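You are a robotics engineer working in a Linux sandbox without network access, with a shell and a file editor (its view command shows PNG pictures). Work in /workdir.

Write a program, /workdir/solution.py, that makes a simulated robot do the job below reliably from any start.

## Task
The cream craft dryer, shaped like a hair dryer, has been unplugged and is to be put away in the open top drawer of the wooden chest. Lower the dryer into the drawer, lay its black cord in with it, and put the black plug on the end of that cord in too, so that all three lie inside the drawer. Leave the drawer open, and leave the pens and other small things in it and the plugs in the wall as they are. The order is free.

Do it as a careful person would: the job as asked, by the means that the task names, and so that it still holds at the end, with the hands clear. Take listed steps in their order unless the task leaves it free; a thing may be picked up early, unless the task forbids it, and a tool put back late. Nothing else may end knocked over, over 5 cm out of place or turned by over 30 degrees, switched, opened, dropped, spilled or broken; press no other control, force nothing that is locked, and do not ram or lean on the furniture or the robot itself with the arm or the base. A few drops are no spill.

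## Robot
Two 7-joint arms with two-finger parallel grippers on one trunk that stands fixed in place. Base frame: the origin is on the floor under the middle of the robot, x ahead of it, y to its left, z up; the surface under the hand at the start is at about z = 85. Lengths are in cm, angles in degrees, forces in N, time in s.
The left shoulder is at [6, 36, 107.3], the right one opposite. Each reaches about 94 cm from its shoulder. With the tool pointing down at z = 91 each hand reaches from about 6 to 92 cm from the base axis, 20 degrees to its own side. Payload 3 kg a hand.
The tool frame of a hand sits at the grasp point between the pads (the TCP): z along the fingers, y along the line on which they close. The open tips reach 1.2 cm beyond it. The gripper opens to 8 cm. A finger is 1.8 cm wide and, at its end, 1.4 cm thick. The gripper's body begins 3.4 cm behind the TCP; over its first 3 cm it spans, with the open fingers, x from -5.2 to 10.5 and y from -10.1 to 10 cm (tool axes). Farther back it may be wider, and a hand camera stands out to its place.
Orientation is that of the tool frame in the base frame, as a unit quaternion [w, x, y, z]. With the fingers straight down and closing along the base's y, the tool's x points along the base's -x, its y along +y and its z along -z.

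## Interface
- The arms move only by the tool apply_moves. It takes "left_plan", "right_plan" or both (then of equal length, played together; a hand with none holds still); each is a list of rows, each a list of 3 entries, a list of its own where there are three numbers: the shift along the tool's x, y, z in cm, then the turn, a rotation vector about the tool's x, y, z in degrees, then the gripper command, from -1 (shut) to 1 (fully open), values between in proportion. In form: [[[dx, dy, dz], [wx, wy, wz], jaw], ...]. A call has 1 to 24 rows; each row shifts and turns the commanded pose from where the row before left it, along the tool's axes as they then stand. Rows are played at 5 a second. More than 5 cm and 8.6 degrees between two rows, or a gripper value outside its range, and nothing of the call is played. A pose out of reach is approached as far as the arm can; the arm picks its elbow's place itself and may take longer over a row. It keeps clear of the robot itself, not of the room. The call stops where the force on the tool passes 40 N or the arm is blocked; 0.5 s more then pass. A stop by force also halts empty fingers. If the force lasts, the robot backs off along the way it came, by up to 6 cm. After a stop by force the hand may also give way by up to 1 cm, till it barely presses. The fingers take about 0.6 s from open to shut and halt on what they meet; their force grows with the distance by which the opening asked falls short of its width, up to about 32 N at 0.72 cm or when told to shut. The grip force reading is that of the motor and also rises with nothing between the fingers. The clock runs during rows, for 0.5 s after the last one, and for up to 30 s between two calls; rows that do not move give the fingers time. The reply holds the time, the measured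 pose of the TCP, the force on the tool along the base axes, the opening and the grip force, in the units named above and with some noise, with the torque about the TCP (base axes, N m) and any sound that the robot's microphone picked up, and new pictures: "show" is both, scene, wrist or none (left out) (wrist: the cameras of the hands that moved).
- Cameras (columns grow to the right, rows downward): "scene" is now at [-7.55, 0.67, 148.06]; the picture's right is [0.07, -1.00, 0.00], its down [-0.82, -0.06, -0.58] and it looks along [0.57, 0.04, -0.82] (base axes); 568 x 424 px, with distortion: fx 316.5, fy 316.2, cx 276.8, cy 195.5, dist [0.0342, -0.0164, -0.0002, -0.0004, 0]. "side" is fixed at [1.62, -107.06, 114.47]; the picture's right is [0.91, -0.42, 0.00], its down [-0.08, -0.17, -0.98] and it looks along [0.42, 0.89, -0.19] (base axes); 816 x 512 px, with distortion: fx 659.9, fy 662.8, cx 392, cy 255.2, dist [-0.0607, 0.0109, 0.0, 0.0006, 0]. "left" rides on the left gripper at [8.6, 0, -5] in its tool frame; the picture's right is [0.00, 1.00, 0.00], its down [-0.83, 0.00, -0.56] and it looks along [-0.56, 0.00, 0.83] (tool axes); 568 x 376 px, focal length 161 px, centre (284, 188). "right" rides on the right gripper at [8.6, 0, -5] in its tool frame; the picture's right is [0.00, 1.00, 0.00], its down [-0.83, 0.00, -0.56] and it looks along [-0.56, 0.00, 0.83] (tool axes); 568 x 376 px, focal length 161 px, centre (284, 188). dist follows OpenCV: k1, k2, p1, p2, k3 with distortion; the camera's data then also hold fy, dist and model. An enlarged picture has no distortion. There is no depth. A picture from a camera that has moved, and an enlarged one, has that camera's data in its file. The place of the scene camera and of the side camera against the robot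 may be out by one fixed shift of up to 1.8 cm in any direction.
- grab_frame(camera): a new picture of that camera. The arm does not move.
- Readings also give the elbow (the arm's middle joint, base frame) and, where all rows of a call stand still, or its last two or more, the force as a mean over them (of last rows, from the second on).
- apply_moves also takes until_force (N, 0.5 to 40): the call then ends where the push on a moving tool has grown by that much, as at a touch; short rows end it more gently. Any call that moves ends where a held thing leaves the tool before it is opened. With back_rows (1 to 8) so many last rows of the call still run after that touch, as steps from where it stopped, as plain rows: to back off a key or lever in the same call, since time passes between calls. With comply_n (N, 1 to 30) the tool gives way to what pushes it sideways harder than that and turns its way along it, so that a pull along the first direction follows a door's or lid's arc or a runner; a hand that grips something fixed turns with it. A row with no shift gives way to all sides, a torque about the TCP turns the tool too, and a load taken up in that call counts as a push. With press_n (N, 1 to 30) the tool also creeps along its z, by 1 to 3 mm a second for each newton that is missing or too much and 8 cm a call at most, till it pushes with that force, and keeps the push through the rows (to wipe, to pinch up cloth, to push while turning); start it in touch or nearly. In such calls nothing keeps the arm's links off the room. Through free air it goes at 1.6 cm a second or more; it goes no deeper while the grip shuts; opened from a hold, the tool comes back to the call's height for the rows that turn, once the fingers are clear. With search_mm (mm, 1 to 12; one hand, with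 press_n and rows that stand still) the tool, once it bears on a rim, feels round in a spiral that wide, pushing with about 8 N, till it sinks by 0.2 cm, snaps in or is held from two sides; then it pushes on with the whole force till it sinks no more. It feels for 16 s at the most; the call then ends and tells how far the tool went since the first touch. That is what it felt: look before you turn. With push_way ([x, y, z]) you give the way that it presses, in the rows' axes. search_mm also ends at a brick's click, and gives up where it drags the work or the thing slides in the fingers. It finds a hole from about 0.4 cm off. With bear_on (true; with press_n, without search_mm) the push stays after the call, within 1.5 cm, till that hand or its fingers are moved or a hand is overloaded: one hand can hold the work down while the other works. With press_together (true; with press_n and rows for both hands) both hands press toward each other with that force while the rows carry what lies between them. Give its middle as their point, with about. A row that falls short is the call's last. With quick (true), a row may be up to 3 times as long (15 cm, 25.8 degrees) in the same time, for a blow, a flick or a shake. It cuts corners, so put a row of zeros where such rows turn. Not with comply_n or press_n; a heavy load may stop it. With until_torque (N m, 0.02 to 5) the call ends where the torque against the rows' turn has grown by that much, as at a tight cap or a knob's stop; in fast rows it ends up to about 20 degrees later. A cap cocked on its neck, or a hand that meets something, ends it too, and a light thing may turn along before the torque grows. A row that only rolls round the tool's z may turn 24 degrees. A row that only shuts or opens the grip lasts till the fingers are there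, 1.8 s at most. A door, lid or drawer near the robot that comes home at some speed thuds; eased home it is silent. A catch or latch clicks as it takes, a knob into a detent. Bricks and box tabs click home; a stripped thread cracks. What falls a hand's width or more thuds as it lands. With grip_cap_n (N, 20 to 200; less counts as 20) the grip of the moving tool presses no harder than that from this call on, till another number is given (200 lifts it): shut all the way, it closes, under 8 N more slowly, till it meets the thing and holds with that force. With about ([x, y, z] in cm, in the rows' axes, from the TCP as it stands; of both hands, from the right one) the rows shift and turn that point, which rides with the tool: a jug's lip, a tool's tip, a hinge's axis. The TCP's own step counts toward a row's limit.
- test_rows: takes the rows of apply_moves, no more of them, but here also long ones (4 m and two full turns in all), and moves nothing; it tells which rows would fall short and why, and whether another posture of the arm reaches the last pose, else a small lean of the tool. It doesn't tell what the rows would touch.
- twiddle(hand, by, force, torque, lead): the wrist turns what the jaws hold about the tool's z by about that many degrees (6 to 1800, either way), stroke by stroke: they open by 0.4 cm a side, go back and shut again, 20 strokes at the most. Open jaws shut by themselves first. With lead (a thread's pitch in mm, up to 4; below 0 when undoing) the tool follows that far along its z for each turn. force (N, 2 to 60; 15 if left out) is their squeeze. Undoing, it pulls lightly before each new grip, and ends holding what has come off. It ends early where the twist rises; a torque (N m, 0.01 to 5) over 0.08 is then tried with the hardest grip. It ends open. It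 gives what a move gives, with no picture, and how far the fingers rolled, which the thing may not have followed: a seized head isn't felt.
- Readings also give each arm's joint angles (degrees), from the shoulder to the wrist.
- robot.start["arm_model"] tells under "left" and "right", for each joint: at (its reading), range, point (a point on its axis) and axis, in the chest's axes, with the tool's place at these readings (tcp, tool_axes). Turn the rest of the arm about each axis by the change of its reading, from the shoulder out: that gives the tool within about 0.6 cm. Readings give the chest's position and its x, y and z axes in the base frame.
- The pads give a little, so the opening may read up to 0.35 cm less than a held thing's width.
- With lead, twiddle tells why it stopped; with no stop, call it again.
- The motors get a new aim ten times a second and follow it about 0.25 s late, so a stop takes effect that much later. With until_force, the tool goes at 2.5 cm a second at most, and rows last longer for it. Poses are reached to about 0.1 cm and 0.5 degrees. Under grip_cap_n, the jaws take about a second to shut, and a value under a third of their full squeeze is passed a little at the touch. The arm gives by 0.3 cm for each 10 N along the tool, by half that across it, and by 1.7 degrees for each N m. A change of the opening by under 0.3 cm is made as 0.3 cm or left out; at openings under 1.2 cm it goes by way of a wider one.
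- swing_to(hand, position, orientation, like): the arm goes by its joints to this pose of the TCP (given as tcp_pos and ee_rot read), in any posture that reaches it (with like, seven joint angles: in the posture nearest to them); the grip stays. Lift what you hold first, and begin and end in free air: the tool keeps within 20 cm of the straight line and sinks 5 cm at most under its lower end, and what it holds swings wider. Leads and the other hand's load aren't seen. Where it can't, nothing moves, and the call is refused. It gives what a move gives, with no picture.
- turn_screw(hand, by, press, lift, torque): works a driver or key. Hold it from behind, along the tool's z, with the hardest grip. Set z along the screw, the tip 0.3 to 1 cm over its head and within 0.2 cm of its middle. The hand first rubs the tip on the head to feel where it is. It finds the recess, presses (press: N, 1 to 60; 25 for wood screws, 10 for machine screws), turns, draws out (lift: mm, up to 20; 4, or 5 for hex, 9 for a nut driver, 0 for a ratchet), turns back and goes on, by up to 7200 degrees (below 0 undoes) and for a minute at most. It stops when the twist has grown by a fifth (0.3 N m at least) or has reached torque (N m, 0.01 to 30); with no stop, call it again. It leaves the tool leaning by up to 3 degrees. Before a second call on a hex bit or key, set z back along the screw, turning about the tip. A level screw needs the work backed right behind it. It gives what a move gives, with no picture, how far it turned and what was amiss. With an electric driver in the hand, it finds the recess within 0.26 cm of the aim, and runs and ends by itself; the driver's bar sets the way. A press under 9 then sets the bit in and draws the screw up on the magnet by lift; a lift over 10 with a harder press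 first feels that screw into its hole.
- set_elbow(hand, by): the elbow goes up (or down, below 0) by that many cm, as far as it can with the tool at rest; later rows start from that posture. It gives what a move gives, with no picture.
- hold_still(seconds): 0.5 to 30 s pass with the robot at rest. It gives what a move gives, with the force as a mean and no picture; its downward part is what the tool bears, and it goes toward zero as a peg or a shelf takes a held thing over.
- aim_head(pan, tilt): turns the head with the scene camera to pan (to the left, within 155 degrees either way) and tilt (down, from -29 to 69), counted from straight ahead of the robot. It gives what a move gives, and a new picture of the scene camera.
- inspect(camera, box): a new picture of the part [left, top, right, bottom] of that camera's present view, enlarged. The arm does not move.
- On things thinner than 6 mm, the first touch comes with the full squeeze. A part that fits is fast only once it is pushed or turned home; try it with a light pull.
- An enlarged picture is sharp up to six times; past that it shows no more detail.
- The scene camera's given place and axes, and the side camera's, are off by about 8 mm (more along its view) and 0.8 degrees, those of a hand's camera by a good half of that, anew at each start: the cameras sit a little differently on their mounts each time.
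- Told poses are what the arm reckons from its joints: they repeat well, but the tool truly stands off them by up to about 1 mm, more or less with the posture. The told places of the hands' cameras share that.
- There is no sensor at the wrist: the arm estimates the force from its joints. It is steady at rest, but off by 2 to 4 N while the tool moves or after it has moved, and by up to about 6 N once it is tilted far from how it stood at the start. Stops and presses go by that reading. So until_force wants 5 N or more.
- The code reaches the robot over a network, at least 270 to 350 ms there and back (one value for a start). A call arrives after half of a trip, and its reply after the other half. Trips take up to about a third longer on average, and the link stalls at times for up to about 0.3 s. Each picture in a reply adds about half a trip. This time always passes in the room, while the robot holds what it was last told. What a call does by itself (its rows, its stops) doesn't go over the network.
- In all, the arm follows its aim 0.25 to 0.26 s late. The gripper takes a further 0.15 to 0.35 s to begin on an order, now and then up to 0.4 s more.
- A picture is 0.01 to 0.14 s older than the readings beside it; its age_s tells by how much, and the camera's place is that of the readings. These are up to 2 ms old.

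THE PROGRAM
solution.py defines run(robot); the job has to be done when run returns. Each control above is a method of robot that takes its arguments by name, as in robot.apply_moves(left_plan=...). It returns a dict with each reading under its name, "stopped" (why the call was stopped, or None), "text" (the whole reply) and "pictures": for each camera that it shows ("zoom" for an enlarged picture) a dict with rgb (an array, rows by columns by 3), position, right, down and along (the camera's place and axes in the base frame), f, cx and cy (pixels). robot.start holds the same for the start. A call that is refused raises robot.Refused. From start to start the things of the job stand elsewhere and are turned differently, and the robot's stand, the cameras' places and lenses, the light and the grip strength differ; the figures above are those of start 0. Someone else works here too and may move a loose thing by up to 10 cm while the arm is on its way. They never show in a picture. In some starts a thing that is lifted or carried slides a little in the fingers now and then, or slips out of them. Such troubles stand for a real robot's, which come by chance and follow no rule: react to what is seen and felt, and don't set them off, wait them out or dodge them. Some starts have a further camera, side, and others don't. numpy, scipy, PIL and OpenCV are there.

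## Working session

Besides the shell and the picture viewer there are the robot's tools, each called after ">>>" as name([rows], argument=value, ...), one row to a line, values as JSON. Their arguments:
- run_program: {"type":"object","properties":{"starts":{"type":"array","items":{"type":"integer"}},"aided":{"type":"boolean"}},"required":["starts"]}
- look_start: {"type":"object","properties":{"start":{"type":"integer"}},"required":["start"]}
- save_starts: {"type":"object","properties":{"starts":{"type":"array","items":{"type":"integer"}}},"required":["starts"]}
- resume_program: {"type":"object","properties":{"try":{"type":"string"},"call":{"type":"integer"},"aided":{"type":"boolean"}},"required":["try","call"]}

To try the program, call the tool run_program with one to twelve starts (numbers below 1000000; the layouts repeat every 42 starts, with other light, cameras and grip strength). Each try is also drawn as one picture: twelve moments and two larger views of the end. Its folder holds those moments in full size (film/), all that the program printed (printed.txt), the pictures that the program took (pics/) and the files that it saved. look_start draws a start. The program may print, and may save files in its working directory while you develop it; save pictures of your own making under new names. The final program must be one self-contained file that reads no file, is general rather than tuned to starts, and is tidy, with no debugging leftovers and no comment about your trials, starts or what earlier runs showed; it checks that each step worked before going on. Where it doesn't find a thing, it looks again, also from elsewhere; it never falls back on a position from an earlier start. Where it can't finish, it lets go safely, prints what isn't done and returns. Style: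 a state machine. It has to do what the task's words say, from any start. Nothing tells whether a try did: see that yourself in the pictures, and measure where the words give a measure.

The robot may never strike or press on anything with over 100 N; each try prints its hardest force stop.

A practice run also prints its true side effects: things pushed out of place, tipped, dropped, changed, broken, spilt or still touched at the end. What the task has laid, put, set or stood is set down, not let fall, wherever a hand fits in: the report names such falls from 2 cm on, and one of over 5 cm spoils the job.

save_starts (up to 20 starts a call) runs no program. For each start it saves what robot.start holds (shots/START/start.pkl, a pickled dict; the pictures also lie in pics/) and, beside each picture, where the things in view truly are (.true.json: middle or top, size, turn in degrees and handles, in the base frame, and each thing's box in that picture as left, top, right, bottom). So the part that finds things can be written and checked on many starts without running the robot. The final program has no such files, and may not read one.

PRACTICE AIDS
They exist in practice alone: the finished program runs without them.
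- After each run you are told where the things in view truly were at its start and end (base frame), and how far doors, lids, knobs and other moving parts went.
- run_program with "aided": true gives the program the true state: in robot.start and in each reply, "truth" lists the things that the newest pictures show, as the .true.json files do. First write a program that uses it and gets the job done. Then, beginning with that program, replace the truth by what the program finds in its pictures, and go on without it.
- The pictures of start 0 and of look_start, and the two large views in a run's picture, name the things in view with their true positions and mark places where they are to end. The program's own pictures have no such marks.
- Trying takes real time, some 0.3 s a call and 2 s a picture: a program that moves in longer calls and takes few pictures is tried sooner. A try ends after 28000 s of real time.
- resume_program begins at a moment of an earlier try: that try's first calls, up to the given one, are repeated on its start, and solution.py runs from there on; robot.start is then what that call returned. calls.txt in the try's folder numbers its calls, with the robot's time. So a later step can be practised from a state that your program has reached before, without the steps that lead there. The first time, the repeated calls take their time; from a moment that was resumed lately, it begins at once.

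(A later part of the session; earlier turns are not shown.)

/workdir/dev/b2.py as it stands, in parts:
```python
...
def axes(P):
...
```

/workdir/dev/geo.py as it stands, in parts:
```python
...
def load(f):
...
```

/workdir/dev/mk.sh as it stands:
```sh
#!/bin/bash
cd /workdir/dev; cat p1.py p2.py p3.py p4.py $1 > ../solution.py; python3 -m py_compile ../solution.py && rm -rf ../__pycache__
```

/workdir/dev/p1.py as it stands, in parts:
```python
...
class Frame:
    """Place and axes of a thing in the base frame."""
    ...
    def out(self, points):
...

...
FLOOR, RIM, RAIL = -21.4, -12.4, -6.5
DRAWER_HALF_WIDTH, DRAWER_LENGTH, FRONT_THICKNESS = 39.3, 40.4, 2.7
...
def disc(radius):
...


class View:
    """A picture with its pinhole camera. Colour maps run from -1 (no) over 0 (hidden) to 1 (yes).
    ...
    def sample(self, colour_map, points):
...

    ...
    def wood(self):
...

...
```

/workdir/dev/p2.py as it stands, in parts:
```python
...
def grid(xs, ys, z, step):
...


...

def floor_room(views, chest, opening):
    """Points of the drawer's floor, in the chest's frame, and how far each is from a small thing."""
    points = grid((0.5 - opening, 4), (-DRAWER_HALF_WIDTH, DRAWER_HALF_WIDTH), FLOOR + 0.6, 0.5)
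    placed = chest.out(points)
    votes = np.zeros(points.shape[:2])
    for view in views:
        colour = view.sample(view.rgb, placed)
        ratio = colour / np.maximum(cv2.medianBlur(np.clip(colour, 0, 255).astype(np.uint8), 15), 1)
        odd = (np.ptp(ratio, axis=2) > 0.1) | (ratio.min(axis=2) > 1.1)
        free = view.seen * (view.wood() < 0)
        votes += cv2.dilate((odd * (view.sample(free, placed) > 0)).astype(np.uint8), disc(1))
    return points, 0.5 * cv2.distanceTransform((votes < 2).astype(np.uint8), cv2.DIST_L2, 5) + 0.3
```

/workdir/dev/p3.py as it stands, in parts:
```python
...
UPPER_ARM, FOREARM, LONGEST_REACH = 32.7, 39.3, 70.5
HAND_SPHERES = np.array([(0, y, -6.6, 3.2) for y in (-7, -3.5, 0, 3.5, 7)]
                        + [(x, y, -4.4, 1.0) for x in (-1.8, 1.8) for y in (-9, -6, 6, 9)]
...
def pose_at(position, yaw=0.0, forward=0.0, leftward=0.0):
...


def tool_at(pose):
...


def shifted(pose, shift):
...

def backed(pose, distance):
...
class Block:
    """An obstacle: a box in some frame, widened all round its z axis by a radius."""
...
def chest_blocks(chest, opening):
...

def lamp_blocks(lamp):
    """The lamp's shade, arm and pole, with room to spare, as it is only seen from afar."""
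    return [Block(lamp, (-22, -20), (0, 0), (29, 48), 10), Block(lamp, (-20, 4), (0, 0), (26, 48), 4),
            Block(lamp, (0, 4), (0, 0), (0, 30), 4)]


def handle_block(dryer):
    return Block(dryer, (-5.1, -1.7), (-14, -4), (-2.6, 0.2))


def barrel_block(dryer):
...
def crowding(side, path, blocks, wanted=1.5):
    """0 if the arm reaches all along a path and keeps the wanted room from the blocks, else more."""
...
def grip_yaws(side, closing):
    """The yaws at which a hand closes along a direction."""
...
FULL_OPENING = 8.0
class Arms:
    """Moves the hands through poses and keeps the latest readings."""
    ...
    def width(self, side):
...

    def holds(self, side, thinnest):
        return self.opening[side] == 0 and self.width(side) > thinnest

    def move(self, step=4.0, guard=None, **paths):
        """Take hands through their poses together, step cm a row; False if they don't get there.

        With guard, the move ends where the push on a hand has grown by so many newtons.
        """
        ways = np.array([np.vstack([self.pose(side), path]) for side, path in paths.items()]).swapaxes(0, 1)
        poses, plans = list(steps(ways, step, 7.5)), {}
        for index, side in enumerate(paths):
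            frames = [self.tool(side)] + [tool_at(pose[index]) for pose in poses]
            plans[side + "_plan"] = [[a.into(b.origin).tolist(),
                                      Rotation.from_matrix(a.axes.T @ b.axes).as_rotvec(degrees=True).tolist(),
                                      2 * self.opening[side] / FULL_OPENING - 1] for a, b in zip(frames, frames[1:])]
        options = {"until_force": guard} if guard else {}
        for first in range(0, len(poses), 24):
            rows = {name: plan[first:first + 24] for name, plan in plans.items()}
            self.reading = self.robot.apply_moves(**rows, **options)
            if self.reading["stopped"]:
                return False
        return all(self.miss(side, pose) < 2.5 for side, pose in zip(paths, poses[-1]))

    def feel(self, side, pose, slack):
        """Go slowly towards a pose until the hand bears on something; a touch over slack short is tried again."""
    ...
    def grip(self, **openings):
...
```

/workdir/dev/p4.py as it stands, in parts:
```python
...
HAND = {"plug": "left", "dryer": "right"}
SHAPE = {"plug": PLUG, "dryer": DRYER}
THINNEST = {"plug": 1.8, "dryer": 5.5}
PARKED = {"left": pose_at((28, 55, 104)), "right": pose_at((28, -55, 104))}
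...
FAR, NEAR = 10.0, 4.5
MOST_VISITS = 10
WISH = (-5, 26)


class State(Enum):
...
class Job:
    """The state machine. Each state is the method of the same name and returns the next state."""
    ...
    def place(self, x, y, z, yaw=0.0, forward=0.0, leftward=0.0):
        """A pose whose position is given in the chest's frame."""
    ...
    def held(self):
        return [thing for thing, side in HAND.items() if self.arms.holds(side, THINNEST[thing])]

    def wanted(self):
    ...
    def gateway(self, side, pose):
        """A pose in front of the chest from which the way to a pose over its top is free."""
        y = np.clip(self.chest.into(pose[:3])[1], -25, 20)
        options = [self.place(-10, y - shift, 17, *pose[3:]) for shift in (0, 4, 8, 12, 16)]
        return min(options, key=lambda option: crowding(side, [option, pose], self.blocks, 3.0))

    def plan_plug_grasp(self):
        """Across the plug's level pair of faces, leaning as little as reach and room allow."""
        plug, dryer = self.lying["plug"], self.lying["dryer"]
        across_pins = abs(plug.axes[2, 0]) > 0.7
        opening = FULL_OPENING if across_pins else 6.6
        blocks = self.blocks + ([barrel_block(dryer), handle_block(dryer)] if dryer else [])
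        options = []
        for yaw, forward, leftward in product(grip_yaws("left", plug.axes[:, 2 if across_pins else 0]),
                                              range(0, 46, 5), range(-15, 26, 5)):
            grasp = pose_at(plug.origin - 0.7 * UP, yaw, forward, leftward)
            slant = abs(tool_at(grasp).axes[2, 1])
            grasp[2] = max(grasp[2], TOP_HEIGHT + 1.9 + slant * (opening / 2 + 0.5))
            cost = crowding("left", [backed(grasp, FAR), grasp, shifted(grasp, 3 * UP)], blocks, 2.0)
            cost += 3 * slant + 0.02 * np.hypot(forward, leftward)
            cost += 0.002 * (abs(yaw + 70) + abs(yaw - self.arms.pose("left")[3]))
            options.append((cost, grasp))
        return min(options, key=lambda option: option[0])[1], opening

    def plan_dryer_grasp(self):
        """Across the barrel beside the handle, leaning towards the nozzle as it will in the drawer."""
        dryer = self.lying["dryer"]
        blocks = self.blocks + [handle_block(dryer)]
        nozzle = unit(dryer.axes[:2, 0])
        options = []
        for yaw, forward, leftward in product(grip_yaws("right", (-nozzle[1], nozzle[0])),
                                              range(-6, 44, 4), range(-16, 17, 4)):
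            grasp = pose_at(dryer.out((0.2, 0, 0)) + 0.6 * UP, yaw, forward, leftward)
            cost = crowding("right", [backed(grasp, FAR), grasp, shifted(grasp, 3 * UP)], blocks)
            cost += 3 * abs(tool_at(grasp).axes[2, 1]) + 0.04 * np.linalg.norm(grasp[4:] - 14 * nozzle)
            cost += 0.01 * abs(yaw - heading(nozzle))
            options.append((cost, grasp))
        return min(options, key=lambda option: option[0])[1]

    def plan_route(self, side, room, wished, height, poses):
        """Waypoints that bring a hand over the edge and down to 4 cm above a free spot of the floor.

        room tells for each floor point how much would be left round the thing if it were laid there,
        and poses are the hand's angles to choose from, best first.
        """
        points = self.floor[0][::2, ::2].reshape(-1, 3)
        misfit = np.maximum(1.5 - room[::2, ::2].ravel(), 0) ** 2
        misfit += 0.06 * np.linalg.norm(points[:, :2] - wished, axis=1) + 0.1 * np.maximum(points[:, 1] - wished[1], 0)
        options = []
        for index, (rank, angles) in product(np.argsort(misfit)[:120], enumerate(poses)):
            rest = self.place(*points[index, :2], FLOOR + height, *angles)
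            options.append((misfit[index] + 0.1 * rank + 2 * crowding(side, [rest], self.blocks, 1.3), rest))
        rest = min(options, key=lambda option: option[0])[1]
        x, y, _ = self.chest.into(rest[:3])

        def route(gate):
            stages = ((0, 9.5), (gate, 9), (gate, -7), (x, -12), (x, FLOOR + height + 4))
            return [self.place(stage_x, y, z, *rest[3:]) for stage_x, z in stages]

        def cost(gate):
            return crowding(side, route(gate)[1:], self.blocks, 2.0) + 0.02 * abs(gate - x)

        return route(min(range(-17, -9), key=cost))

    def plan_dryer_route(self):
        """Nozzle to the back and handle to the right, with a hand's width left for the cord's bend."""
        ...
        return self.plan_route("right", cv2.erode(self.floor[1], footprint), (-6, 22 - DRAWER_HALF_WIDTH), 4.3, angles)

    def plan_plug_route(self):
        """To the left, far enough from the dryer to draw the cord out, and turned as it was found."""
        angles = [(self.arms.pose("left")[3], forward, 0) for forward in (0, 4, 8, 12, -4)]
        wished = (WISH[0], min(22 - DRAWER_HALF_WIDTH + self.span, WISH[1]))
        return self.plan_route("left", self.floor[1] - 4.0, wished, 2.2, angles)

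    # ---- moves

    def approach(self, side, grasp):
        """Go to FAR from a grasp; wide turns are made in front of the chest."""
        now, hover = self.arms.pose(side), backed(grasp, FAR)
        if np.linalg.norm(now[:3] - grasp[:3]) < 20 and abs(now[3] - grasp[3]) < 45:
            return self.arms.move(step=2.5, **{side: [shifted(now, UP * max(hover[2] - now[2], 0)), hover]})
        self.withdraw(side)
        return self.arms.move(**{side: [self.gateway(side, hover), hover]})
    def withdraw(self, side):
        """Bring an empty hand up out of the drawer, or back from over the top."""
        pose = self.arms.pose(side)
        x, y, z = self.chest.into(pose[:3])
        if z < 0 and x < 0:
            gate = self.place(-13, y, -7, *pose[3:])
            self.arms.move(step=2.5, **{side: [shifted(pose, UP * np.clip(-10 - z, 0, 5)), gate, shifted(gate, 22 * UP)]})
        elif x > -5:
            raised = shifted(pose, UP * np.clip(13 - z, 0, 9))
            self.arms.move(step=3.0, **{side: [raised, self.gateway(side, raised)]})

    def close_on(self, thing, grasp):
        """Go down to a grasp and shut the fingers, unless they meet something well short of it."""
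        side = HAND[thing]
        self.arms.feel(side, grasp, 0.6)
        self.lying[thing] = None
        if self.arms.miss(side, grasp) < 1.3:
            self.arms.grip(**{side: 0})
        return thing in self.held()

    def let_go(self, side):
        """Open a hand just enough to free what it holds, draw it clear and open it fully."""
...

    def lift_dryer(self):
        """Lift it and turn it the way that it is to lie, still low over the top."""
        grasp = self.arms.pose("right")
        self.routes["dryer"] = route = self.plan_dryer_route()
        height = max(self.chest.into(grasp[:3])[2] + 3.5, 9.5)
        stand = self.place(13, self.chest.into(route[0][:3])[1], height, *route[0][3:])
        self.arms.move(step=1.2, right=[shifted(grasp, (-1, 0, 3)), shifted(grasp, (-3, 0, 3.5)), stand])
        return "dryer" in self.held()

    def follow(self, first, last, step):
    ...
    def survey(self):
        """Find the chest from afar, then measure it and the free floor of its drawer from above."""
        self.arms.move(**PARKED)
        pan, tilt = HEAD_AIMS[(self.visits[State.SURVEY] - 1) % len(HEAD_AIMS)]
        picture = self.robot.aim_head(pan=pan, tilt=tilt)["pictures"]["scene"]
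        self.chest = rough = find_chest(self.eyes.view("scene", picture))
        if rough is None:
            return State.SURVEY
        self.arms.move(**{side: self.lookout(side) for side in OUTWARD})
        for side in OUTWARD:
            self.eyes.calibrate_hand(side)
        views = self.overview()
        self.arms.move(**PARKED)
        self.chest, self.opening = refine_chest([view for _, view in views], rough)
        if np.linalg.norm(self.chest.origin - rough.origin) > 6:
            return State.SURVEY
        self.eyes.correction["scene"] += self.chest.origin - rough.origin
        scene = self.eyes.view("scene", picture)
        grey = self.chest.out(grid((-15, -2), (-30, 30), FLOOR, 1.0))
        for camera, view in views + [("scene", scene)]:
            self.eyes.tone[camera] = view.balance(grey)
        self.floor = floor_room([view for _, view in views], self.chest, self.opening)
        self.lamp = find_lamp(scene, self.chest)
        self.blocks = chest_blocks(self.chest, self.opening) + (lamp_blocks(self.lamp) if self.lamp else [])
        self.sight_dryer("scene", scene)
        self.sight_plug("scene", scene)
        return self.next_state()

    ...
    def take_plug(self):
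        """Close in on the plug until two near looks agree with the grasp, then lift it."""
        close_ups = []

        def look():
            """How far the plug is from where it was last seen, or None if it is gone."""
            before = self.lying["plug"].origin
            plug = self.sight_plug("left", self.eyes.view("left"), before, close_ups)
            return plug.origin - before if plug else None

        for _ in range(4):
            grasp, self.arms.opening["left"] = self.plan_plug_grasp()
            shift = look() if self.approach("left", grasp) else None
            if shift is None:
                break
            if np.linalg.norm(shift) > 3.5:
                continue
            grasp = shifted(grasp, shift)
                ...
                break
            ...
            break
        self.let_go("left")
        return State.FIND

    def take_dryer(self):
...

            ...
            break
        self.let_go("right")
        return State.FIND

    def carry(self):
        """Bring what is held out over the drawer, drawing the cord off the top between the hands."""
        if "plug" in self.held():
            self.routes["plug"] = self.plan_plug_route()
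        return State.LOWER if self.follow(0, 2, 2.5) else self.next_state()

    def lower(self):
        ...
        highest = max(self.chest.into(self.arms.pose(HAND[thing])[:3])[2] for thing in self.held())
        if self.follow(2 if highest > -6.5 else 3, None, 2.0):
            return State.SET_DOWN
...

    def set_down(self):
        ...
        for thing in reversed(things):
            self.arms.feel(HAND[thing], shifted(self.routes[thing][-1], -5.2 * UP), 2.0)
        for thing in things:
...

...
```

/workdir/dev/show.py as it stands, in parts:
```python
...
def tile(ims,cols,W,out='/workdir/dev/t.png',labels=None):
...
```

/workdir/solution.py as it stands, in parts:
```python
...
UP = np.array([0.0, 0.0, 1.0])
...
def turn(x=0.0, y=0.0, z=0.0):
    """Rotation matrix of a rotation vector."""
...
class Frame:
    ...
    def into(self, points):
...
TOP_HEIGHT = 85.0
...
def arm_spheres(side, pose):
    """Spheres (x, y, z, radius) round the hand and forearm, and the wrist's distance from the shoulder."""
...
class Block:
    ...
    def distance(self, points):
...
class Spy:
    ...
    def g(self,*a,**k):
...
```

View /workdir/dev/t.png

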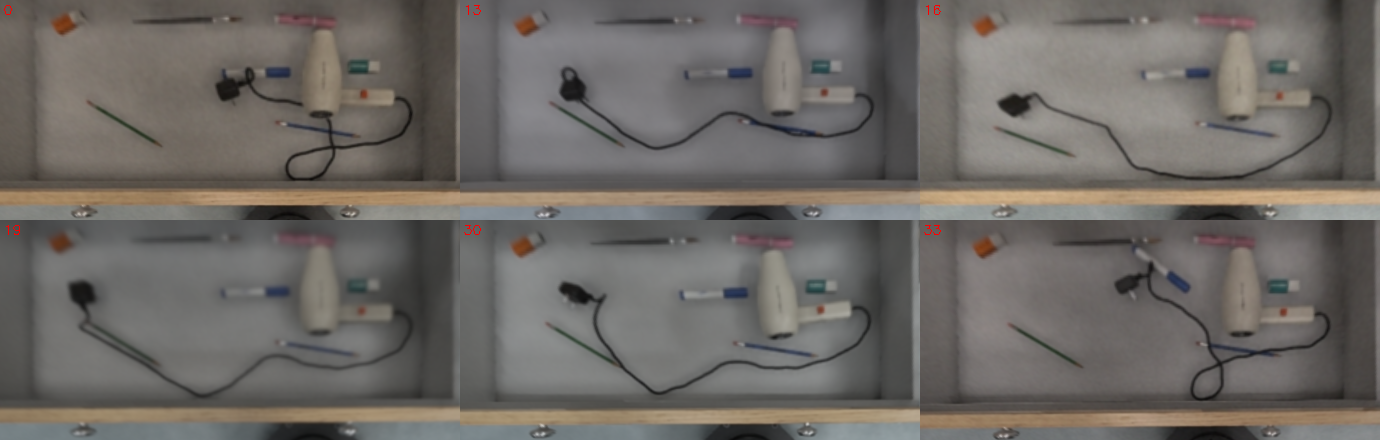

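```bash
cd /workdir/dev; cat > t10.py <<'EOF'
from t0 import *
import json
def pic(path):
    d=json.load(open(path+'.json')); d['rgb']=cv2.imread(path+'.png')[:,:,::-1].copy(); return d
print([ (t['name'],t.get('size')) for t in json.load(open('../start0/pics/000_scene.true.json'))] if glob.glob('../start0/pics/000_scene.true.json') else glob.glob('../shots/0/*'))
ims=[]
for f in ('../runs/021_start0/pics/000_side','../runs/021_start0/pics/002_scene'):
    v=View(pic(f)); x,z=np.meshgrid(np.arange(55,105,.1),np.arange(135,83,-.1)); pts=np.dstack([x,np.full(x.shape,40.),z])
    im=v.sample(v.rgb,pts).clip(0,255).astype(np.uint8)
    for k in range(0,500,50): cv2.line(im,(k,0),(k,520),(0,255,0),1) if k%100==50 else 0; cv2.line(im,(0,k),(500,k),(0,255,0),1) if k%100==50 else 0
    ims.append(im)
for n in (13,16,19):
    V=pickle.load(open(f'../runs/021_start{n}/views.pkl','rb'))['views']; vs,c,o,t=V[0]; c=Frame(*V[-1][1]); views=[View(*a) for h,a in vs]
    for (h,a),w,(h2,b) in zip(vs,views,V[-1][0]): w.white,w.cast=b[-1]
    p,room=floor_room(views,c,V[-1][2]); ims.append(np.clip(room*25,0,255).astype(np.uint8)[::-1,::-1])
tile(ims,3,500)
EOF
python3 t10.py; python3 -c "
import pickle
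V=pickle.load(open('../runs/021_start0/views.pkl','rb'))['views']
for k in ('top craft chest drawer inside','craft dryer cord','desk lamp'): print(V[-1][3][k])"
```

```text
['../shots/0/start.pkl', '../shots/0/pics']
{'name': 'top craft chest drawer inside', 'top': [49.2, 10.0, 63.6], 'size': [78.7, 40.4], 'yaw': -90.0}
{'name': 'craft dryer cord', 'centre': [39.3, -9.0, 65.6], 'corners': [[29.9, -2.1, 64.2], [38.2, -24.2, 65.4], [44.7, -26.0, 63.9], [50.4, 6.1, 66.1]], 'top_z': 69.6}
{'name': 'desk lamp', 'centre': [80.9, 40.0, 107.8], 'size': [17.0, 37.4, 45.6], 'yaw': -90.0, 'tilt': 0, 'foot_top_z': [85.0, 130.6]}
```

View /workdir/dev/t.png

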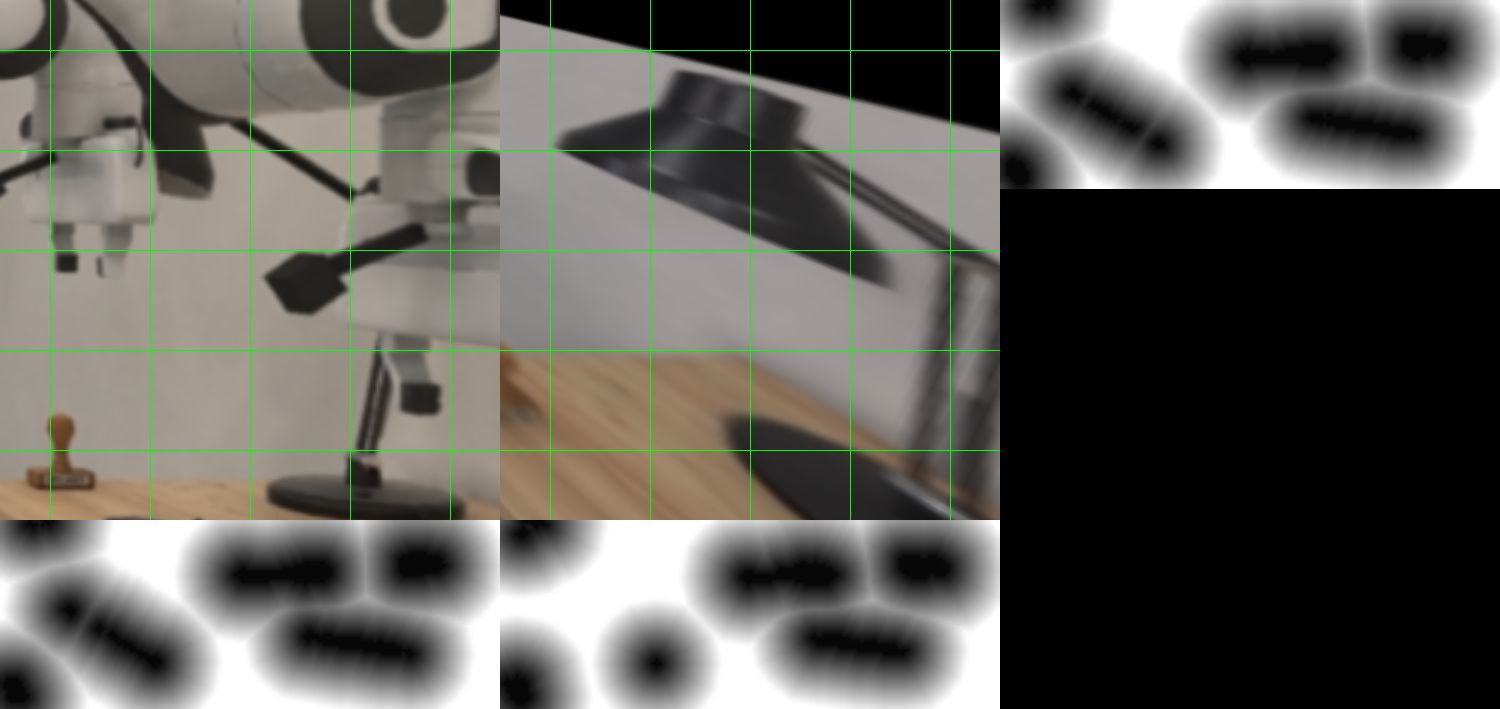

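```bash
cd /workdir/dev; cat > t11.py <<'EOF'
from t0 import *
ims=[]
for d in sorted(glob.glob(f'../runs/{sys.argv[1]}_start*')):
    V=pickle.load(open(d+'/views.pkl','rb'))['views']; vs,c,o,t=V[0]; c=Frame(*V[-1][1]); views=[View(*a) for h,a in vs]; opening=V[-1][2]
    for (h,a),w,(h2,b) in zip(vs,views,V[-1][0]): w.white,w.cast=b[-1]
    points = grid((0.5 - opening, 10), (-DRAWER_HALF_WIDTH, DRAWER_HALF_WIDTH), FLOOR + 0.6, 0.5); placed=c.out(points); odd=[]
    for view in views:
        colour = view.sample(view.rgb, placed)
        ratio = colour / np.maximum(cv2.medianBlur(np.clip(colour, 0, 255).astype(np.uint8), 15), 1)
        free = view.seen * (view.wood() < 0)
        odd.append(cv2.dilate(np.abs(ratio-1).max(axis=2).astype(np.float32),disc(1)))
    m=np.sort(odd,axis=0)
    ims+=[np.clip(m[k]*600,0,255).astype(np.uint8)[::-1,::-1] for k in (0,1)]+[((m[0]>.09)*255).astype(np.uint8)[::-1,::-1]]
tile(ims,3,420)
EOF
python3 t11.py 021
```

```text
(no output)
```

View /workdir/dev/t.png

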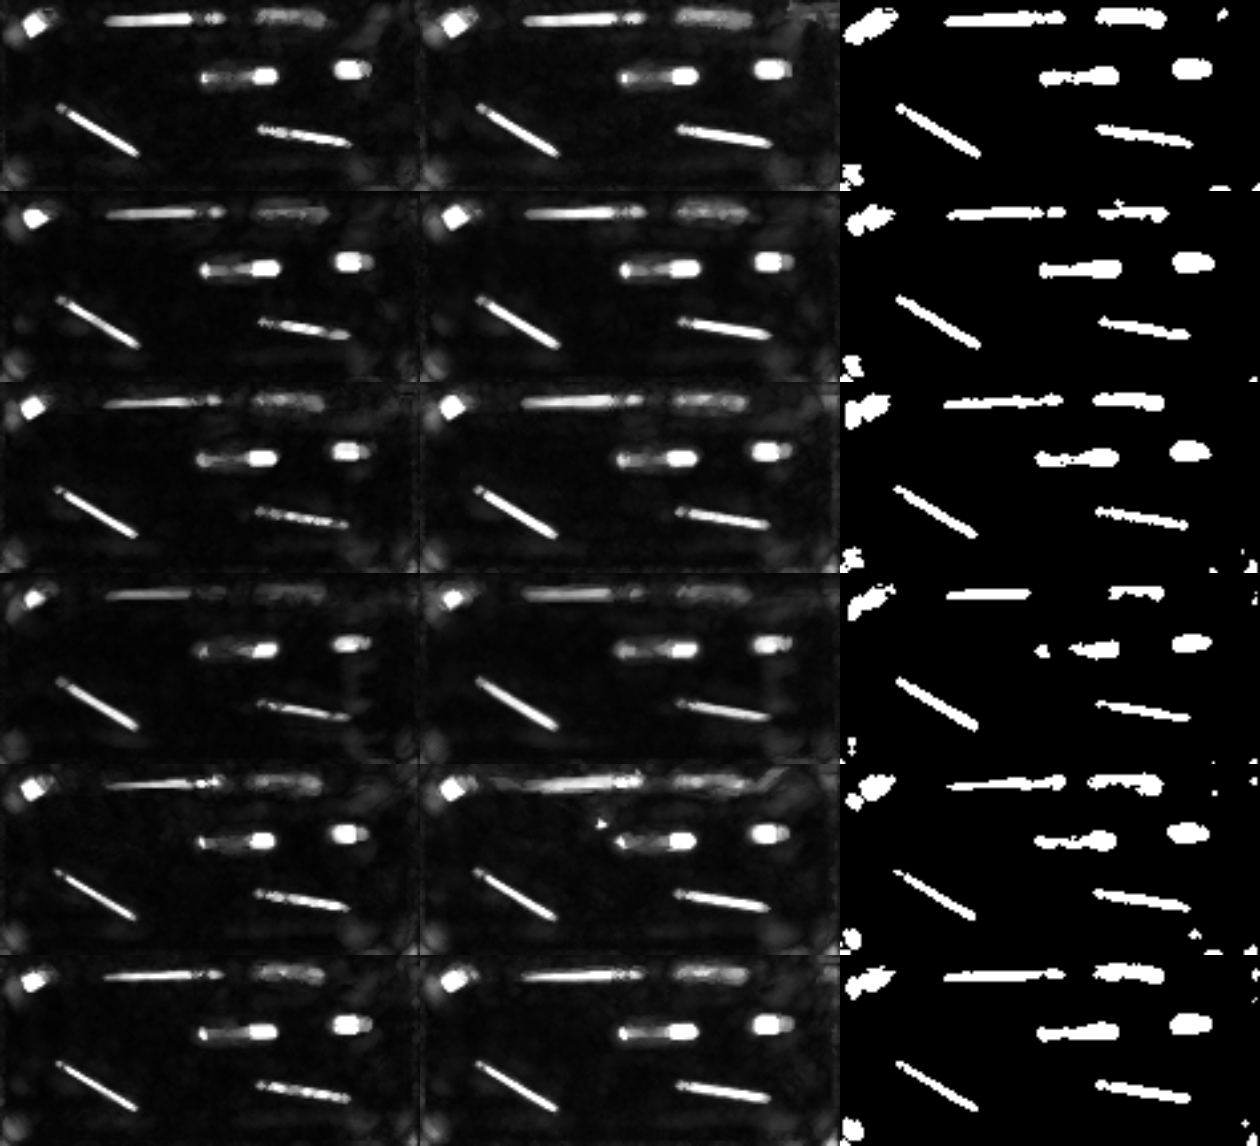

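```bash
cd /workdir/dev; python3 - <<'EOF'
def sub(f,*pairs):
    s=open(f).read()
    for a,b in zip(pairs[::2],pairs[1::2]):
        if isinstance(a,tuple):
            i=s.index(a[0]); j=s.index(a[1],i) if a[1] else len(s); s=s[:i]+b+s[j:]
        else:
            assert s.count(a)==1,(f,a,s.count(a)); s=s.replace(a,b)
    open(f,'w').write(s)
open('ed.py','w').write('''def sub(f,*pairs):
    s=open(f).read()
    for a,b in zip(pairs[::2],pairs[1::2]):
        if isinstance(a,tuple):
            i=s.index(a[0]); j=s.index(a[1],i) if a[1] else len(s); s=s[:i]+b+s[j:]
        else:
            assert s.count(a)==1,(f,a,s.count(a)); s=s.replace(a,b)
    open(f,'w').write(s)
''')
sub('p2.py',('def floor_room',None),'''def floor_room(views, chest, opening):
    """Points of the drawer's floor, in the chest's frame, and how far each is from a small thing."""
    points = grid((0.5 - opening, 10), (-DRAWER_HALF_WIDTH, DRAWER_HALF_WIDTH), FLOOR + 0.6, 0.5)
    contrasts = []
    for view in views:
        colour = view.sample(view.rgb, chest.out(points))
        ground = np.maximum(cv2.medianBlur(np.clip(colour, 0, 255).astype(np.uint8), 15), 1)
        contrasts.append(cv2.dilate(np.abs(colour / ground - 1).max(axis=2), disc(1)))
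    bare = (np.min(contrasts, axis=0) < 0.1).astype(np.uint8)
    return points, 0.5 * cv2.distanceTransform(bare, cv2.DIST_L2, 5) + 0.3
''')
sub('p3.py',
'[(0, y, -6.6, 3.2) for y in (-7, -3.5, 0, 3.5, 7)]','[(0, y, z, 3.2) for y in (-7, -3.5, 0, 3.5, 7) for z in (-6.6, -8.4)]',
('def lamp_blocks','def handle_block'),'''def lamp_blocks(lamp):
    """The lamp's shade, arm and foot, with room to spare, as it is only seen from afar."""
    parts = [((-22, -22), (31, 38), 8.5), ((-21, -19), (38, 47), 6), ((-18, -6), (32, 44), 3),
             ((-6, 4), (26, 36), 2.5), ((2, 5), (16, 30), 2.5), ((0, 3), (0, 16), 2.5), ((0, 0), (0, 1), 7.5)]
    return [Block(lamp, xs, (0, 0), zs, radius) for xs, zs, radius in parts]


''',
('    def holds(','    def move('),'''    def holds(self, side):
        return self.opening[side] == 0 and self.width(side) > 0.3

''',
'''            if self.reading["stopped"]:
''','''            if self.reading["stopped"]:
                self.reading = self.robot.hold_still(seconds=0.5)
''')
sub('p4.py',
'THINNEST = {"plug": 1.8, "dryer": 5.5}','FIRM_WIDTHS = {"plug": (2.0, 4.3), "dryer": (6.6, 7.6)}',
'WISH = (-5, 26)\n','',
'self.arms.holds(side, THINNEST[thing])]\n','''self.arms.holds(side)]

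    def firmly_held(self, thing):
        low, high = FIRM_WIDTHS[thing]
        return thing in self.held() and low < self.arms.width(HAND[thing]) < high
''',
'options = [self.place(-10, y - shift, 17, *pose[3:]) for shift in (0, 4, 8, 12, 16)]',
'options = [self.place(-10, y - shift, z, *pose[3:]) for shift in (0, 4, 8, 12, 16) for z in (17, 13)]',
('    def plan_plug_grasp','    def plan_dryer_grasp'),'''    def plan_plug_grasp(self):
        """Across the plug's level pair of faces, beside the pins, leaning as little as reach and room allow."""
        plug, dryer = self.lying["plug"], self.lying["dryer"]
        on_side = abs(plug.axes[2, 0]) > 0.7
        middle, opening = (plug.out((0, -1.45, 0)), FULL_OPENING) if on_side else (plug.origin, 6.2)
        blocks = self.blocks + ([barrel_block(dryer), handle_block(dryer)] if dryer else [])
        options = []
        for yaw, forward, leftward in product(grip_yaws("left", plug.axes[:, 2 if on_side else 0]),
                                              range(0, 46, 5), range(-15, 26, 5)):
            grasp = pose_at(middle - 0.7 * UP, yaw, forward, leftward)
            slant = abs(tool_at(grasp).axes[2, 1])
            grasp[2] = max(grasp[2], TOP_HEIGHT + 1.8 + slant * opening / 2)
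            cost = crowding("left", [backed(grasp, FAR), grasp, shifted(grasp, 3 * UP)], blocks, 2.0)
            cost += 6 * slant + 0.02 * np.hypot(forward, leftward)
            cost += 0.004 * abs(yaw) + 0.002 * abs(yaw - self.arms.pose("left")[3])
            options.append((cost, grasp))
        return min(options, key=lambda option: option[0])[1], opening

''',
'14 * nozzle','10 * nozzle',
('        def route(gate):','        def cost(gate)'),'''        def route(gate):
            stages = ((0, 9.5), (gate, 9), (gate, -7))
            return [self.place(stage_x, y, z, *rest[3:]) for stage_x, z in stages] + [backed(rest, 4), backed(rest, -1.2)]

''',
'route(gate)[1:]','route(gate)[1:-1]',
'bring a hand over the edge and down to 4 cm above a free spot of the floor.','bring a hand over the edge, down to a free spot of the floor and a little beyond.',
('    def plan_plug_route','    # ---- moves'),'''    def plan_plug_route(self):
        """To the left and back, far enough from the dryer to draw the cord out, with room to topple."""
        angles = [(np.clip(self.arms.pose("left")[3], -15, 15), forward, 0) for forward in (6, 10, 2)]
        wished = (-3, min(22 - DRAWER_HALF_WIDTH + self.span, DRAWER_HALF_WIDTH - 12))
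        return self.plan_route("left", self.floor[1] - 5.0, wished, 2.2, angles)

''',
'[shifted(pose, UP * np.clip(-10 - z, 0, 5)), gate, shifted(gate, 22 * UP)]','[backed(pose, 4), gate, shifted(gate, 22 * UP)]',
'gate = self.place(-13, y, -7, *pose[3:])','gate = self.place(-12, y, max(z, -7), *pose[3:])',
('        return thing in self.held()\n\n    def let_go','    def lift_dryer'),'''        return self.firmly_held(thing)

    def let_go(self, side):
        """Open a hand just enough to free what it holds, draw it clear and open it fully."""
        if self.arms.opening[side] == 0:
            self.arms.grip(**{side: min(self.arms.width(side) + 1.6, FULL_OPENING)})
        self.withdraw(side)
        self.arms.grip(**{side: FULL_OPENING})

    def put_down(self, side):
        """Lower whatever a hand holds on to what is under it, and let go."""
        if self.arms.holds(side):
            pose = self.arms.pose(side)
            x, _, z = self.chest.into(pose[:3])
            ground = 0 if x > 0 and z > 0 else FLOOR
            self.arms.feel(side, shifted(pose, (ground + 1.4 - z) * UP), np.inf)
        self.let_go(side)

    def lift_plug(self):
        """Bring it low over the top to an open place; False if the hold is not fit for carrying."""
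        grasp = self.arms.pose("left")
        inward = (self.chest.out((10, 13, 0)) - grasp[:3]) * (1, 1, 0)
        first = np.clip(inward, -4, 4)
        path = [shifted(grasp, 0.3 * first + UP), shifted(grasp, first + 3 * UP), shifted(grasp, inward + 3 * UP)]
        awkward = abs(tool_at(grasp).axes[2, 1]) > 0.2 or grasp[3] < -125
        if awkward and np.linalg.norm(inward) > 8:
            self.arms.move(step=1.5, left=path)
            return False
        self.routes["plug"] = route = self.plan_plug_route()
        self.arms.move(step=1.5, left=[*path[:2], self.place(10, 13, 6, *route[0][3:])])
        return self.firmly_held("plug")

''',
'''stand])
        return "dryer" in self.held()''','''stand])
        return self.firmly_held("dryer")''',
'''        self.let_go("left")
        return State.FIND''','''        self.put_down("left")
        return State.FIND''',
'''        self.let_go("right")
        return State.FIND''','''        self.put_down("right")
        return State.FIND''',
'''        if "plug" in self.held():
            self.routes["plug"] = self.plan_plug_route()
        return State.LOWER''','''        return State.LOWER''',
'else 3, None, 2.0)','else 3, 4, 2.0)',
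'shifted(self.routes[thing][-1], -5.2 * UP), 2.0)','self.routes[thing][-1], 2.0)',
('''            side = HAND[thing]
            pose = self.arms.pose(side)
            self.arms.feel(side, shifted(pose, (TOP_HEIGHT''','        self.arms.move(**PARKED)\n        return State.END\n\n\ndef run'),'''            self.put_down(HAND[thing])
''')
EOF
./mk.sh; cat > t12.py <<'EOF'
exec(open('../solution.py').read())
import pickle,types
V=pickle.load(open('../runs/021_start13/views.pkl','rb'))['views']
class A:
    def pose(s,side): return s.p
j=Job.__new__(Job); j.arms=A(); j.arms.p=PARKED['left']; j.span=50; j.nozzle_yaw=0; j.opening=26
j.floor=floor_room([View(*a) for h,a in V[0][0]],Frame(*V[-1][1]),26)
for O in ((0,0,0),(5,0,0),(0,10,0),(5,10,0)):
    j.chest=Frame(np.add(O,(55,10,85)),np.eye(3)); j.lamp=Frame(np.add(O,(91,40,85)),np.eye(3)); j.blocks=chest_blocks(j.chest,26)+lamp_blocks(j.lamp)
    print(O)
    for P in ((32,17,2.2),(25,20,2.2)):
        out=[]
        for yaw in range(0,180,30):
            j.lying={'plug':Frame(j.chest.out(P),turn(z=yaw)),'dryer':None}; g,_=j.plan_plug_grasp()
            out.append('%.0f,%.0f,%.0f s%.2f c%.1f'%(*g[3:],abs(tool_at(g).axes[2,1]),crowding('left',[backed(g,FAR),g],j.blocks,2)))
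        print('  ',P,' | '.join(out))
    for yaw in (-15,15):
        j.arms.p=pose_at((0,0,0),yaw); r=j.plan_plug_route(); print('   plug',(r[-1][:3]-j.chest.origin).round(1),r[-1][3:],r[1][0]-j.chest.origin[0],round(crowding('left',r[1:],j.blocks,2),2),round(crowding('left',[j.place(10,13,6,*r[0][3:]),*r[:2]],j.blocks,2),2))
    j.arms.p=pose_at((0,0,0),0,10); r=j.plan_dryer_route(); print('   dryer',(r[-1][:3]-j.chest.origin).round(1),r[-1][3:],r[1][0]-j.chest.origin[0],round(crowding('right',r[1:],j.blocks,2),2))
    j.arms.p=PARKED['left']
EOF
python3 t12.py
```

```text
(0, 0, 0)
   (32, 17, 2.2) -90,10,15 s0.17 c0.1 | -60,10,15 s0.28 c0.1 | -30,10,15 s0.31 c0.1 | 0,10,15 s0.26 c0.1 | 30,15,15 s0.09 c0.2 | -120,10,15 s0.02 c0.0
   (25, 20, 2.2) -90,0,25 s0.00 c0.0 | -60,0,25 s0.21 c0.0 | -30,0,25 s0.37 c0.0 | -180,30,10 s0.17 c0.3 | -150,25,15 s0.01 c0.1 | -120,15,25 s0.01 c0.0
   plug [ -9.3  15.7 -20.4] [-15.  10.   0.] -10.0 7.82 0.0
   plug [ -9.3  15.7 -20.4] [15. 10.  0.] -10.0 7.82 0.0
   dryer [ -5.4 -18.3 -18.3] [0. 6. 0.] -10.0 0.0
(5, 0, 0)
   (32, 17, 2.2) -90,25,10 s0.42 c0.1 | -60,25,10 s0.45 c0.1 | -30,25,10 s0.36 c0.0 | -180,30,5 s0.08 c0.0 | -150,35,20 s0.00 c0.0 | -120,30,25 s0.22 c0.0
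   (25, 20, 2.2) -90,5,20 s0.09 c0.0 | -60,5,20 s0.24 c0.0 | -30,5,20 s0.34 c0.0 | 0,20,15 s0.25 c0.0 | 30,15,15 s0.09 c0.3 | -120,10,20 s0.02 c0.0
   plug [ -5.5  22.7 -20.4] [-15.   2.   0.] -10.0 0.17 0.0
   plug [ -5.5  22.7 -20.4] [15.  2.  0.] -10.0 0.49 0.0
   dryer [ -5.3 -18.3 -18.3] [ 0. 10.  0.] -10.0 0.0
(0, 10, 0)
   (32, 17, 2.2) -90,5,10 s0.09 c0.0 | -60,5,10 s0.16 c0.0 | -30,5,10 s0.19 c0.0 | 0,20,5 s0.09 c0.3 | 30,15,10 s0.02 c0.0 | -120,5,10 s0.01 c0.0
   (25, 20, 2.2) -90,0,20 s0.00 c0.0 | -60,0,20 s0.17 c0.0 | -30,0,20 s0.30 c0.0 | 0,15,15 s0.26 c0.0 | 30,15,15 s0.09 c0.1 | -120,10,15 s0.02 c0.0
   plug [ -9.3  15.7 -20.4] [-15.  10.   0.] -10.0 7.9 0.0
   plug [ -9.3  15.7 -20.4] [15. 10.  0.] -10.0 7.9 0.0
   dryer [ -5.3 -18.3 -18.3] [ 0. 10.  0.] -10.0 0.0
(5, 10, 0)
   (32, 17, 2.2) -90,25,10 s0.42 c0.0 | -60,25,5 s0.41 c0.0 | -30,25,5 s0.28 c0.0 | -180,25,5 s0.08 c0.0 | -150,25,15 s0.01 c0.0 | -120,25,25 s0.15 c0.0
   (25, 20, 2.2) -90,5,15 s0.09 c0.0 | -60,5,15 s0.20 c0.0 | -30,5,15 s0.27 c0.0 | 0,5,15 s0.26 c0.0 | 30,15,15 s0.09 c0.1 | -120,10,15 s0.02 c0.0
   plug [ -5.5  22.7 -20.4] [-15.   2.   0.] -10.0 0.17 0.0
   plug [ -5.5  22.7 -20.4] [15.  2.  0.] -10.0 0.49 0.0
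   dryer [ -5.3 -18.3 -18.3] [ 0. 10.  0.] -10.0 0.0
```

```bash
cd /workdir/dev; cat > t13.py <<'EOF'
exec(open('../solution.py').read())
for O in ((0,0,0),(5,10,0)):
    c=Frame(np.add(O,(55,10,85)),np.eye(3)); B=chest_blocks(c,26); print(O)
    for x in (-3,-4.5,-6):
        for f in (0,4,8,12):
            p=pose_at(c.out((x,27,FLOOR+2.2)),0,f,0); S=np.vstack([arm_spheres('left',q)[0] for q in (p,backed(p,4))])
            print('  ',x,f,[round(float((b.distance(S[:,:3])-S[:,3]).min()),1) for b in B][:5:2],round(float((B[3].distance(S[:,:3])-S[:,3]).min()),1),round(arm_spheres('left',p)[1],1),end=' |')
        print()
EOF
python3 t13.py
```

```text
(0, 0, 0)
   -3 0 [-1.5, 10.3, 2.1] 11.0 42.6 |   -3 4 [-3.2, 12.7, 2.1] 11.8 57.1 |   -3 8 [-2.8, 12.1, 2.1] 11.2 55.5 |   -3 12 [-2.4, 11.6, 2.1] 10.7 53.9 |
   -4.5 0 [-3.8, 10.5, 2.1] 10.9 57.2 |   -4.5 4 [-3.2, 11.2, 2.1] 10.3 55.7 |   -4.5 8 [-2.8, 10.6, 2.1] 9.7 54.1 |   -4.5 12 [-2.4, 10.1, 2.1] 9.2 52.5 |
   -6 0 [-3.8, 9.2, 2.1] 9.4 55.8 |   -6 4 [-3.2, 9.7, 2.1] 8.8 54.3 |   -6 8 [-2.8, 9.1, 2.1] 8.2 52.7 |   -6 12 [-2.0, 8.6, 2.1] 7.7 51.1 |
(5, 10, 0)
   -3 0 [-1.5, 10.5, 2.1] 11.2 48.1 |   -3 4 [-0.3, 9.5, 2.1] 10.0 47.3 |   -3 8 [-2.9, 12.1, 2.1] 11.2 60.0 |   -3 12 [-2.4, 11.6, 2.1] 10.7 59.5 |
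   -4.5 0 [0.0, 9.1, 2.1] 9.9 46.8 |   -4.5 4 [1.2, 9.1, 2.1] 9.8 46.7 |   -4.5 8 [-2.8, 10.6, 2.1] 9.7 59.4 |   -4.5 12 [-2.4, 10.1, 2.1] 9.2 58.2 |
   -6 0 [1.5, 7.7, 2.1] 8.6 45.5 |   -6 4 [-2.4, 8.3, 2.1] 8.8 52.9 |   -6 8 [-2.8, 9.1, 2.1] 8.2 58.3 |   -6 12 [-2.0, 8.6, 2.1] 7.7 56.9 |
```

```bash
cd /workdir/dev; cat > e1.py <<'EOF'

def fk(robot,side,q):
    m=robot.start['arm_model'][side]; J=m['joints'] if 'joints' in m else m
    R=np.eye(3); t=np.zeros(3); pts=[]
    for j,a in zip(J,q):
        p=np.array(j['point']); pts.append(R@p+t)
        r=Rotation.from_rotvec(np.array(j['axis'])*np.radians(a-j['at'])).as_matrix()
        t=R@(p-r@p)+t; R=R@r
    return np.array(pts)+[0,0,107.31]
def run(robot):
    T={t['name']:t for t in robot.start['truth']}; O=np.array(T['top craft chest drawer inside']['top'])-[49.2,10,63.6]
    f=open('log.txt','w'); print(O,file=f)
    c=Frame(O+[55,10,85],np.eye(3)); a=Arms(robot); P=lambda x,y,z,*r:pose_at(c.out((x,y,z)),*r)
    for side,y,x,zz in (('left',27,-3.5,2.6),('right',-18,-6,4.3)):
        for yaw,lean in ((0,10),(-15,6),(15,14)) if side=='left' else ((0,10),):
            a.move(**{side:[P(-10,y/2,17),P(10,y/2,12,yaw,lean),P(-11,y,9,yaw,lean),P(-11,y,-7,yaw,lean)]})
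            ok=a.move(step=2,guard=8,**{side:P(x,y,FLOOR+zz,yaw,lean)}); q=a.reading[side+'_joint angles']; W=fk(robot,side,q)
            S,reach=arm_spheres(side,a.pose(side))
            print(side,yaw,lean,ok,q,'wrist',c.into(W[5]).round(1),'model',c.into(S[-7,:3]).round(1),'elbow',c.into(a.reading[side+'_elbow']).round(0),file=f)
            a.move(step=2,**{side:[P(-11,y,-7,yaw,lean),P(-11,y,15,yaw,lean)]})
        a.move(**{side:PARKED[side]})
    f.close()
EOF
./mk.sh e1.py; python3 -c "
import pickle; m=pickle.load(open('../shots/0/start.pkl','rb'))['arm_model']['left']; print(type(m), m.keys() if hasattr(m,'keys') else '', str(m)[:900])
import json,glob
for n in range(40):
    for t in json.load(open(glob.glob(f'../shots/{n}/pics/*scene.true.json')[0])):
        if t['name']=='top craft chest drawer inside': print(n,[round(t['top'][0]-49.2),round(t['top'][1]-10)],end='; ')
"
```

```text
<class 'dict'> dict_keys(['at', 'range', 'point', 'axis', 'slides', 'tcp', 'tool_axes']) {'at': [6.85, -5.26, 4.42, 120.4, 0.47, 64.85, 11.04], 'range': [[-164.0, 164.0], [-99.0, 99.0], [-164.0, 164.0], [6.0, 174.0], [-164.0, 164.0], [-33.0, 179.0], [-209.0, 119.0]], 'point': [[6.0, 36.0, 0.0], [6.0, 36.0, 0.0], [3.12, 36.35, 31.47], [11.18, 34.74, 32.22], [48.72, 27.33, 23.37], [48.72, 27.33, 23.37], [57.36, 25.64, 12.67]], 'axis': [[0.0, 0.0, -1.0], [0.1192, 0.9929, 0.0], [0.0911, -0.0109, -0.9958], [0.1952, 0.9807, 0.0071], [-0.8884, 0.1737, 0.4249], [0.1917, 0.9814, -0.0004], [0.0001, 0.0004, 1.0]], 'slides': [False, False, False, False, False, False, False], 'tcp': [57.36, 25.64, 2.67], 'tool_axes': [[-1.0, 0.0003, 0.0001], [0.0003, 1.0, -0.0004], [-0.0001, -0.0004, -1.0]]}Traceback (most recent call last):
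  File "<string>", line 6, in <module>
    if t['name']=='top craft chest drawer inside': print(n,[round(t['top'][0]-49.2),round(t['top'][1]-10)],end='; ')
       ~^^^^^^^^
TypeError: string indices must be integers, not 'str'
```

```bash
cd /workdir/dev; sed -i "s/J=m\['joints'\] if 'joints' in m else m/J=[dict(point=p,axis=a,at=t) for p,a,t in zip(m['point'],m['axis'],m['at'])]/" e1.py; ./mk.sh e1.py; python3 -c "
import json,glob
for n in range(40):
    d=json.load(open(glob.glob(f'../shots/{n}/pics/*scene.true.json')[0])); d=next(v for v in d.values() if isinstance(v,list)); T={t['name']:t for t in d}
    t=T['top craft chest drawer inside']['top']; O=[round(t[0]-49.2),round(t[1]-10)]; p=T['craft dryer plug']
    print(n,O,round(p['centre'][0]-O[0]-55),round(p['centre'][1]-O[1]-10),'t%d'%p['tilt'],end='; ')
"
```

```text
0 [0, 0] 1 4 t3; 1 [5, 10] 18 12 t29; 2 [5, 0] 19 14 t29; 3 [0, 5] 4 10 t20; 4 [0, 10] 1 14 t28; 5 [0, 5] 5 10 t17; 6 [0, 5] 30 13 t30; 7 [0, 5] 2 22 t45; 8 [0, 5] 20 12 t28; 9 [0, 5] 22 11 t26; 10 [5, 5] 2 14 t45; 11 [0, 5] 8 14 t27; 12 [5, 5] 10 13 t18; 13 [0, 0] 32 17 t30; 14 [0, 0] 3 5 t22; 15 [0, 5] 21 15 t6; 16 [0, 5] 29 13 t88; 17 [0, 5] 3 20 t28; 18 [0, 5] 17 15 t18; 19 [0, 10] 32 15 t4; 20 [0, 0] 19 17 t28; 21 [0, 0] 20 14 t1; 22 [0, 5] 2 -1 t28; 23 [0, 0] 13 17 t0; 24 [5, 0] 24 8 t30; 25 [0, 5] 18 12 t29; 26 [0, 0] 28 16 t29; 27 [0, 10] 5 22 t28; 28 [0, 5] 12 18 t12; 29 [0, 10] 9 12 t19; 30 [0, 0] 2 19 t98; 31 [5, 5] 30 16 t27; 32 [0, 5] 8 7 t3; 33 [0, 0] 3 -9 t2; 34 [0, 0] 16 13 t28; 35 [0, 0] 19 18 t27; 36 [5, 10] 30 16 t23; 37 [5, 5] 9 14 t1; 38 [0, 10] 29 10 t2; 39 [0, 5] 24 13 t28; 
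```

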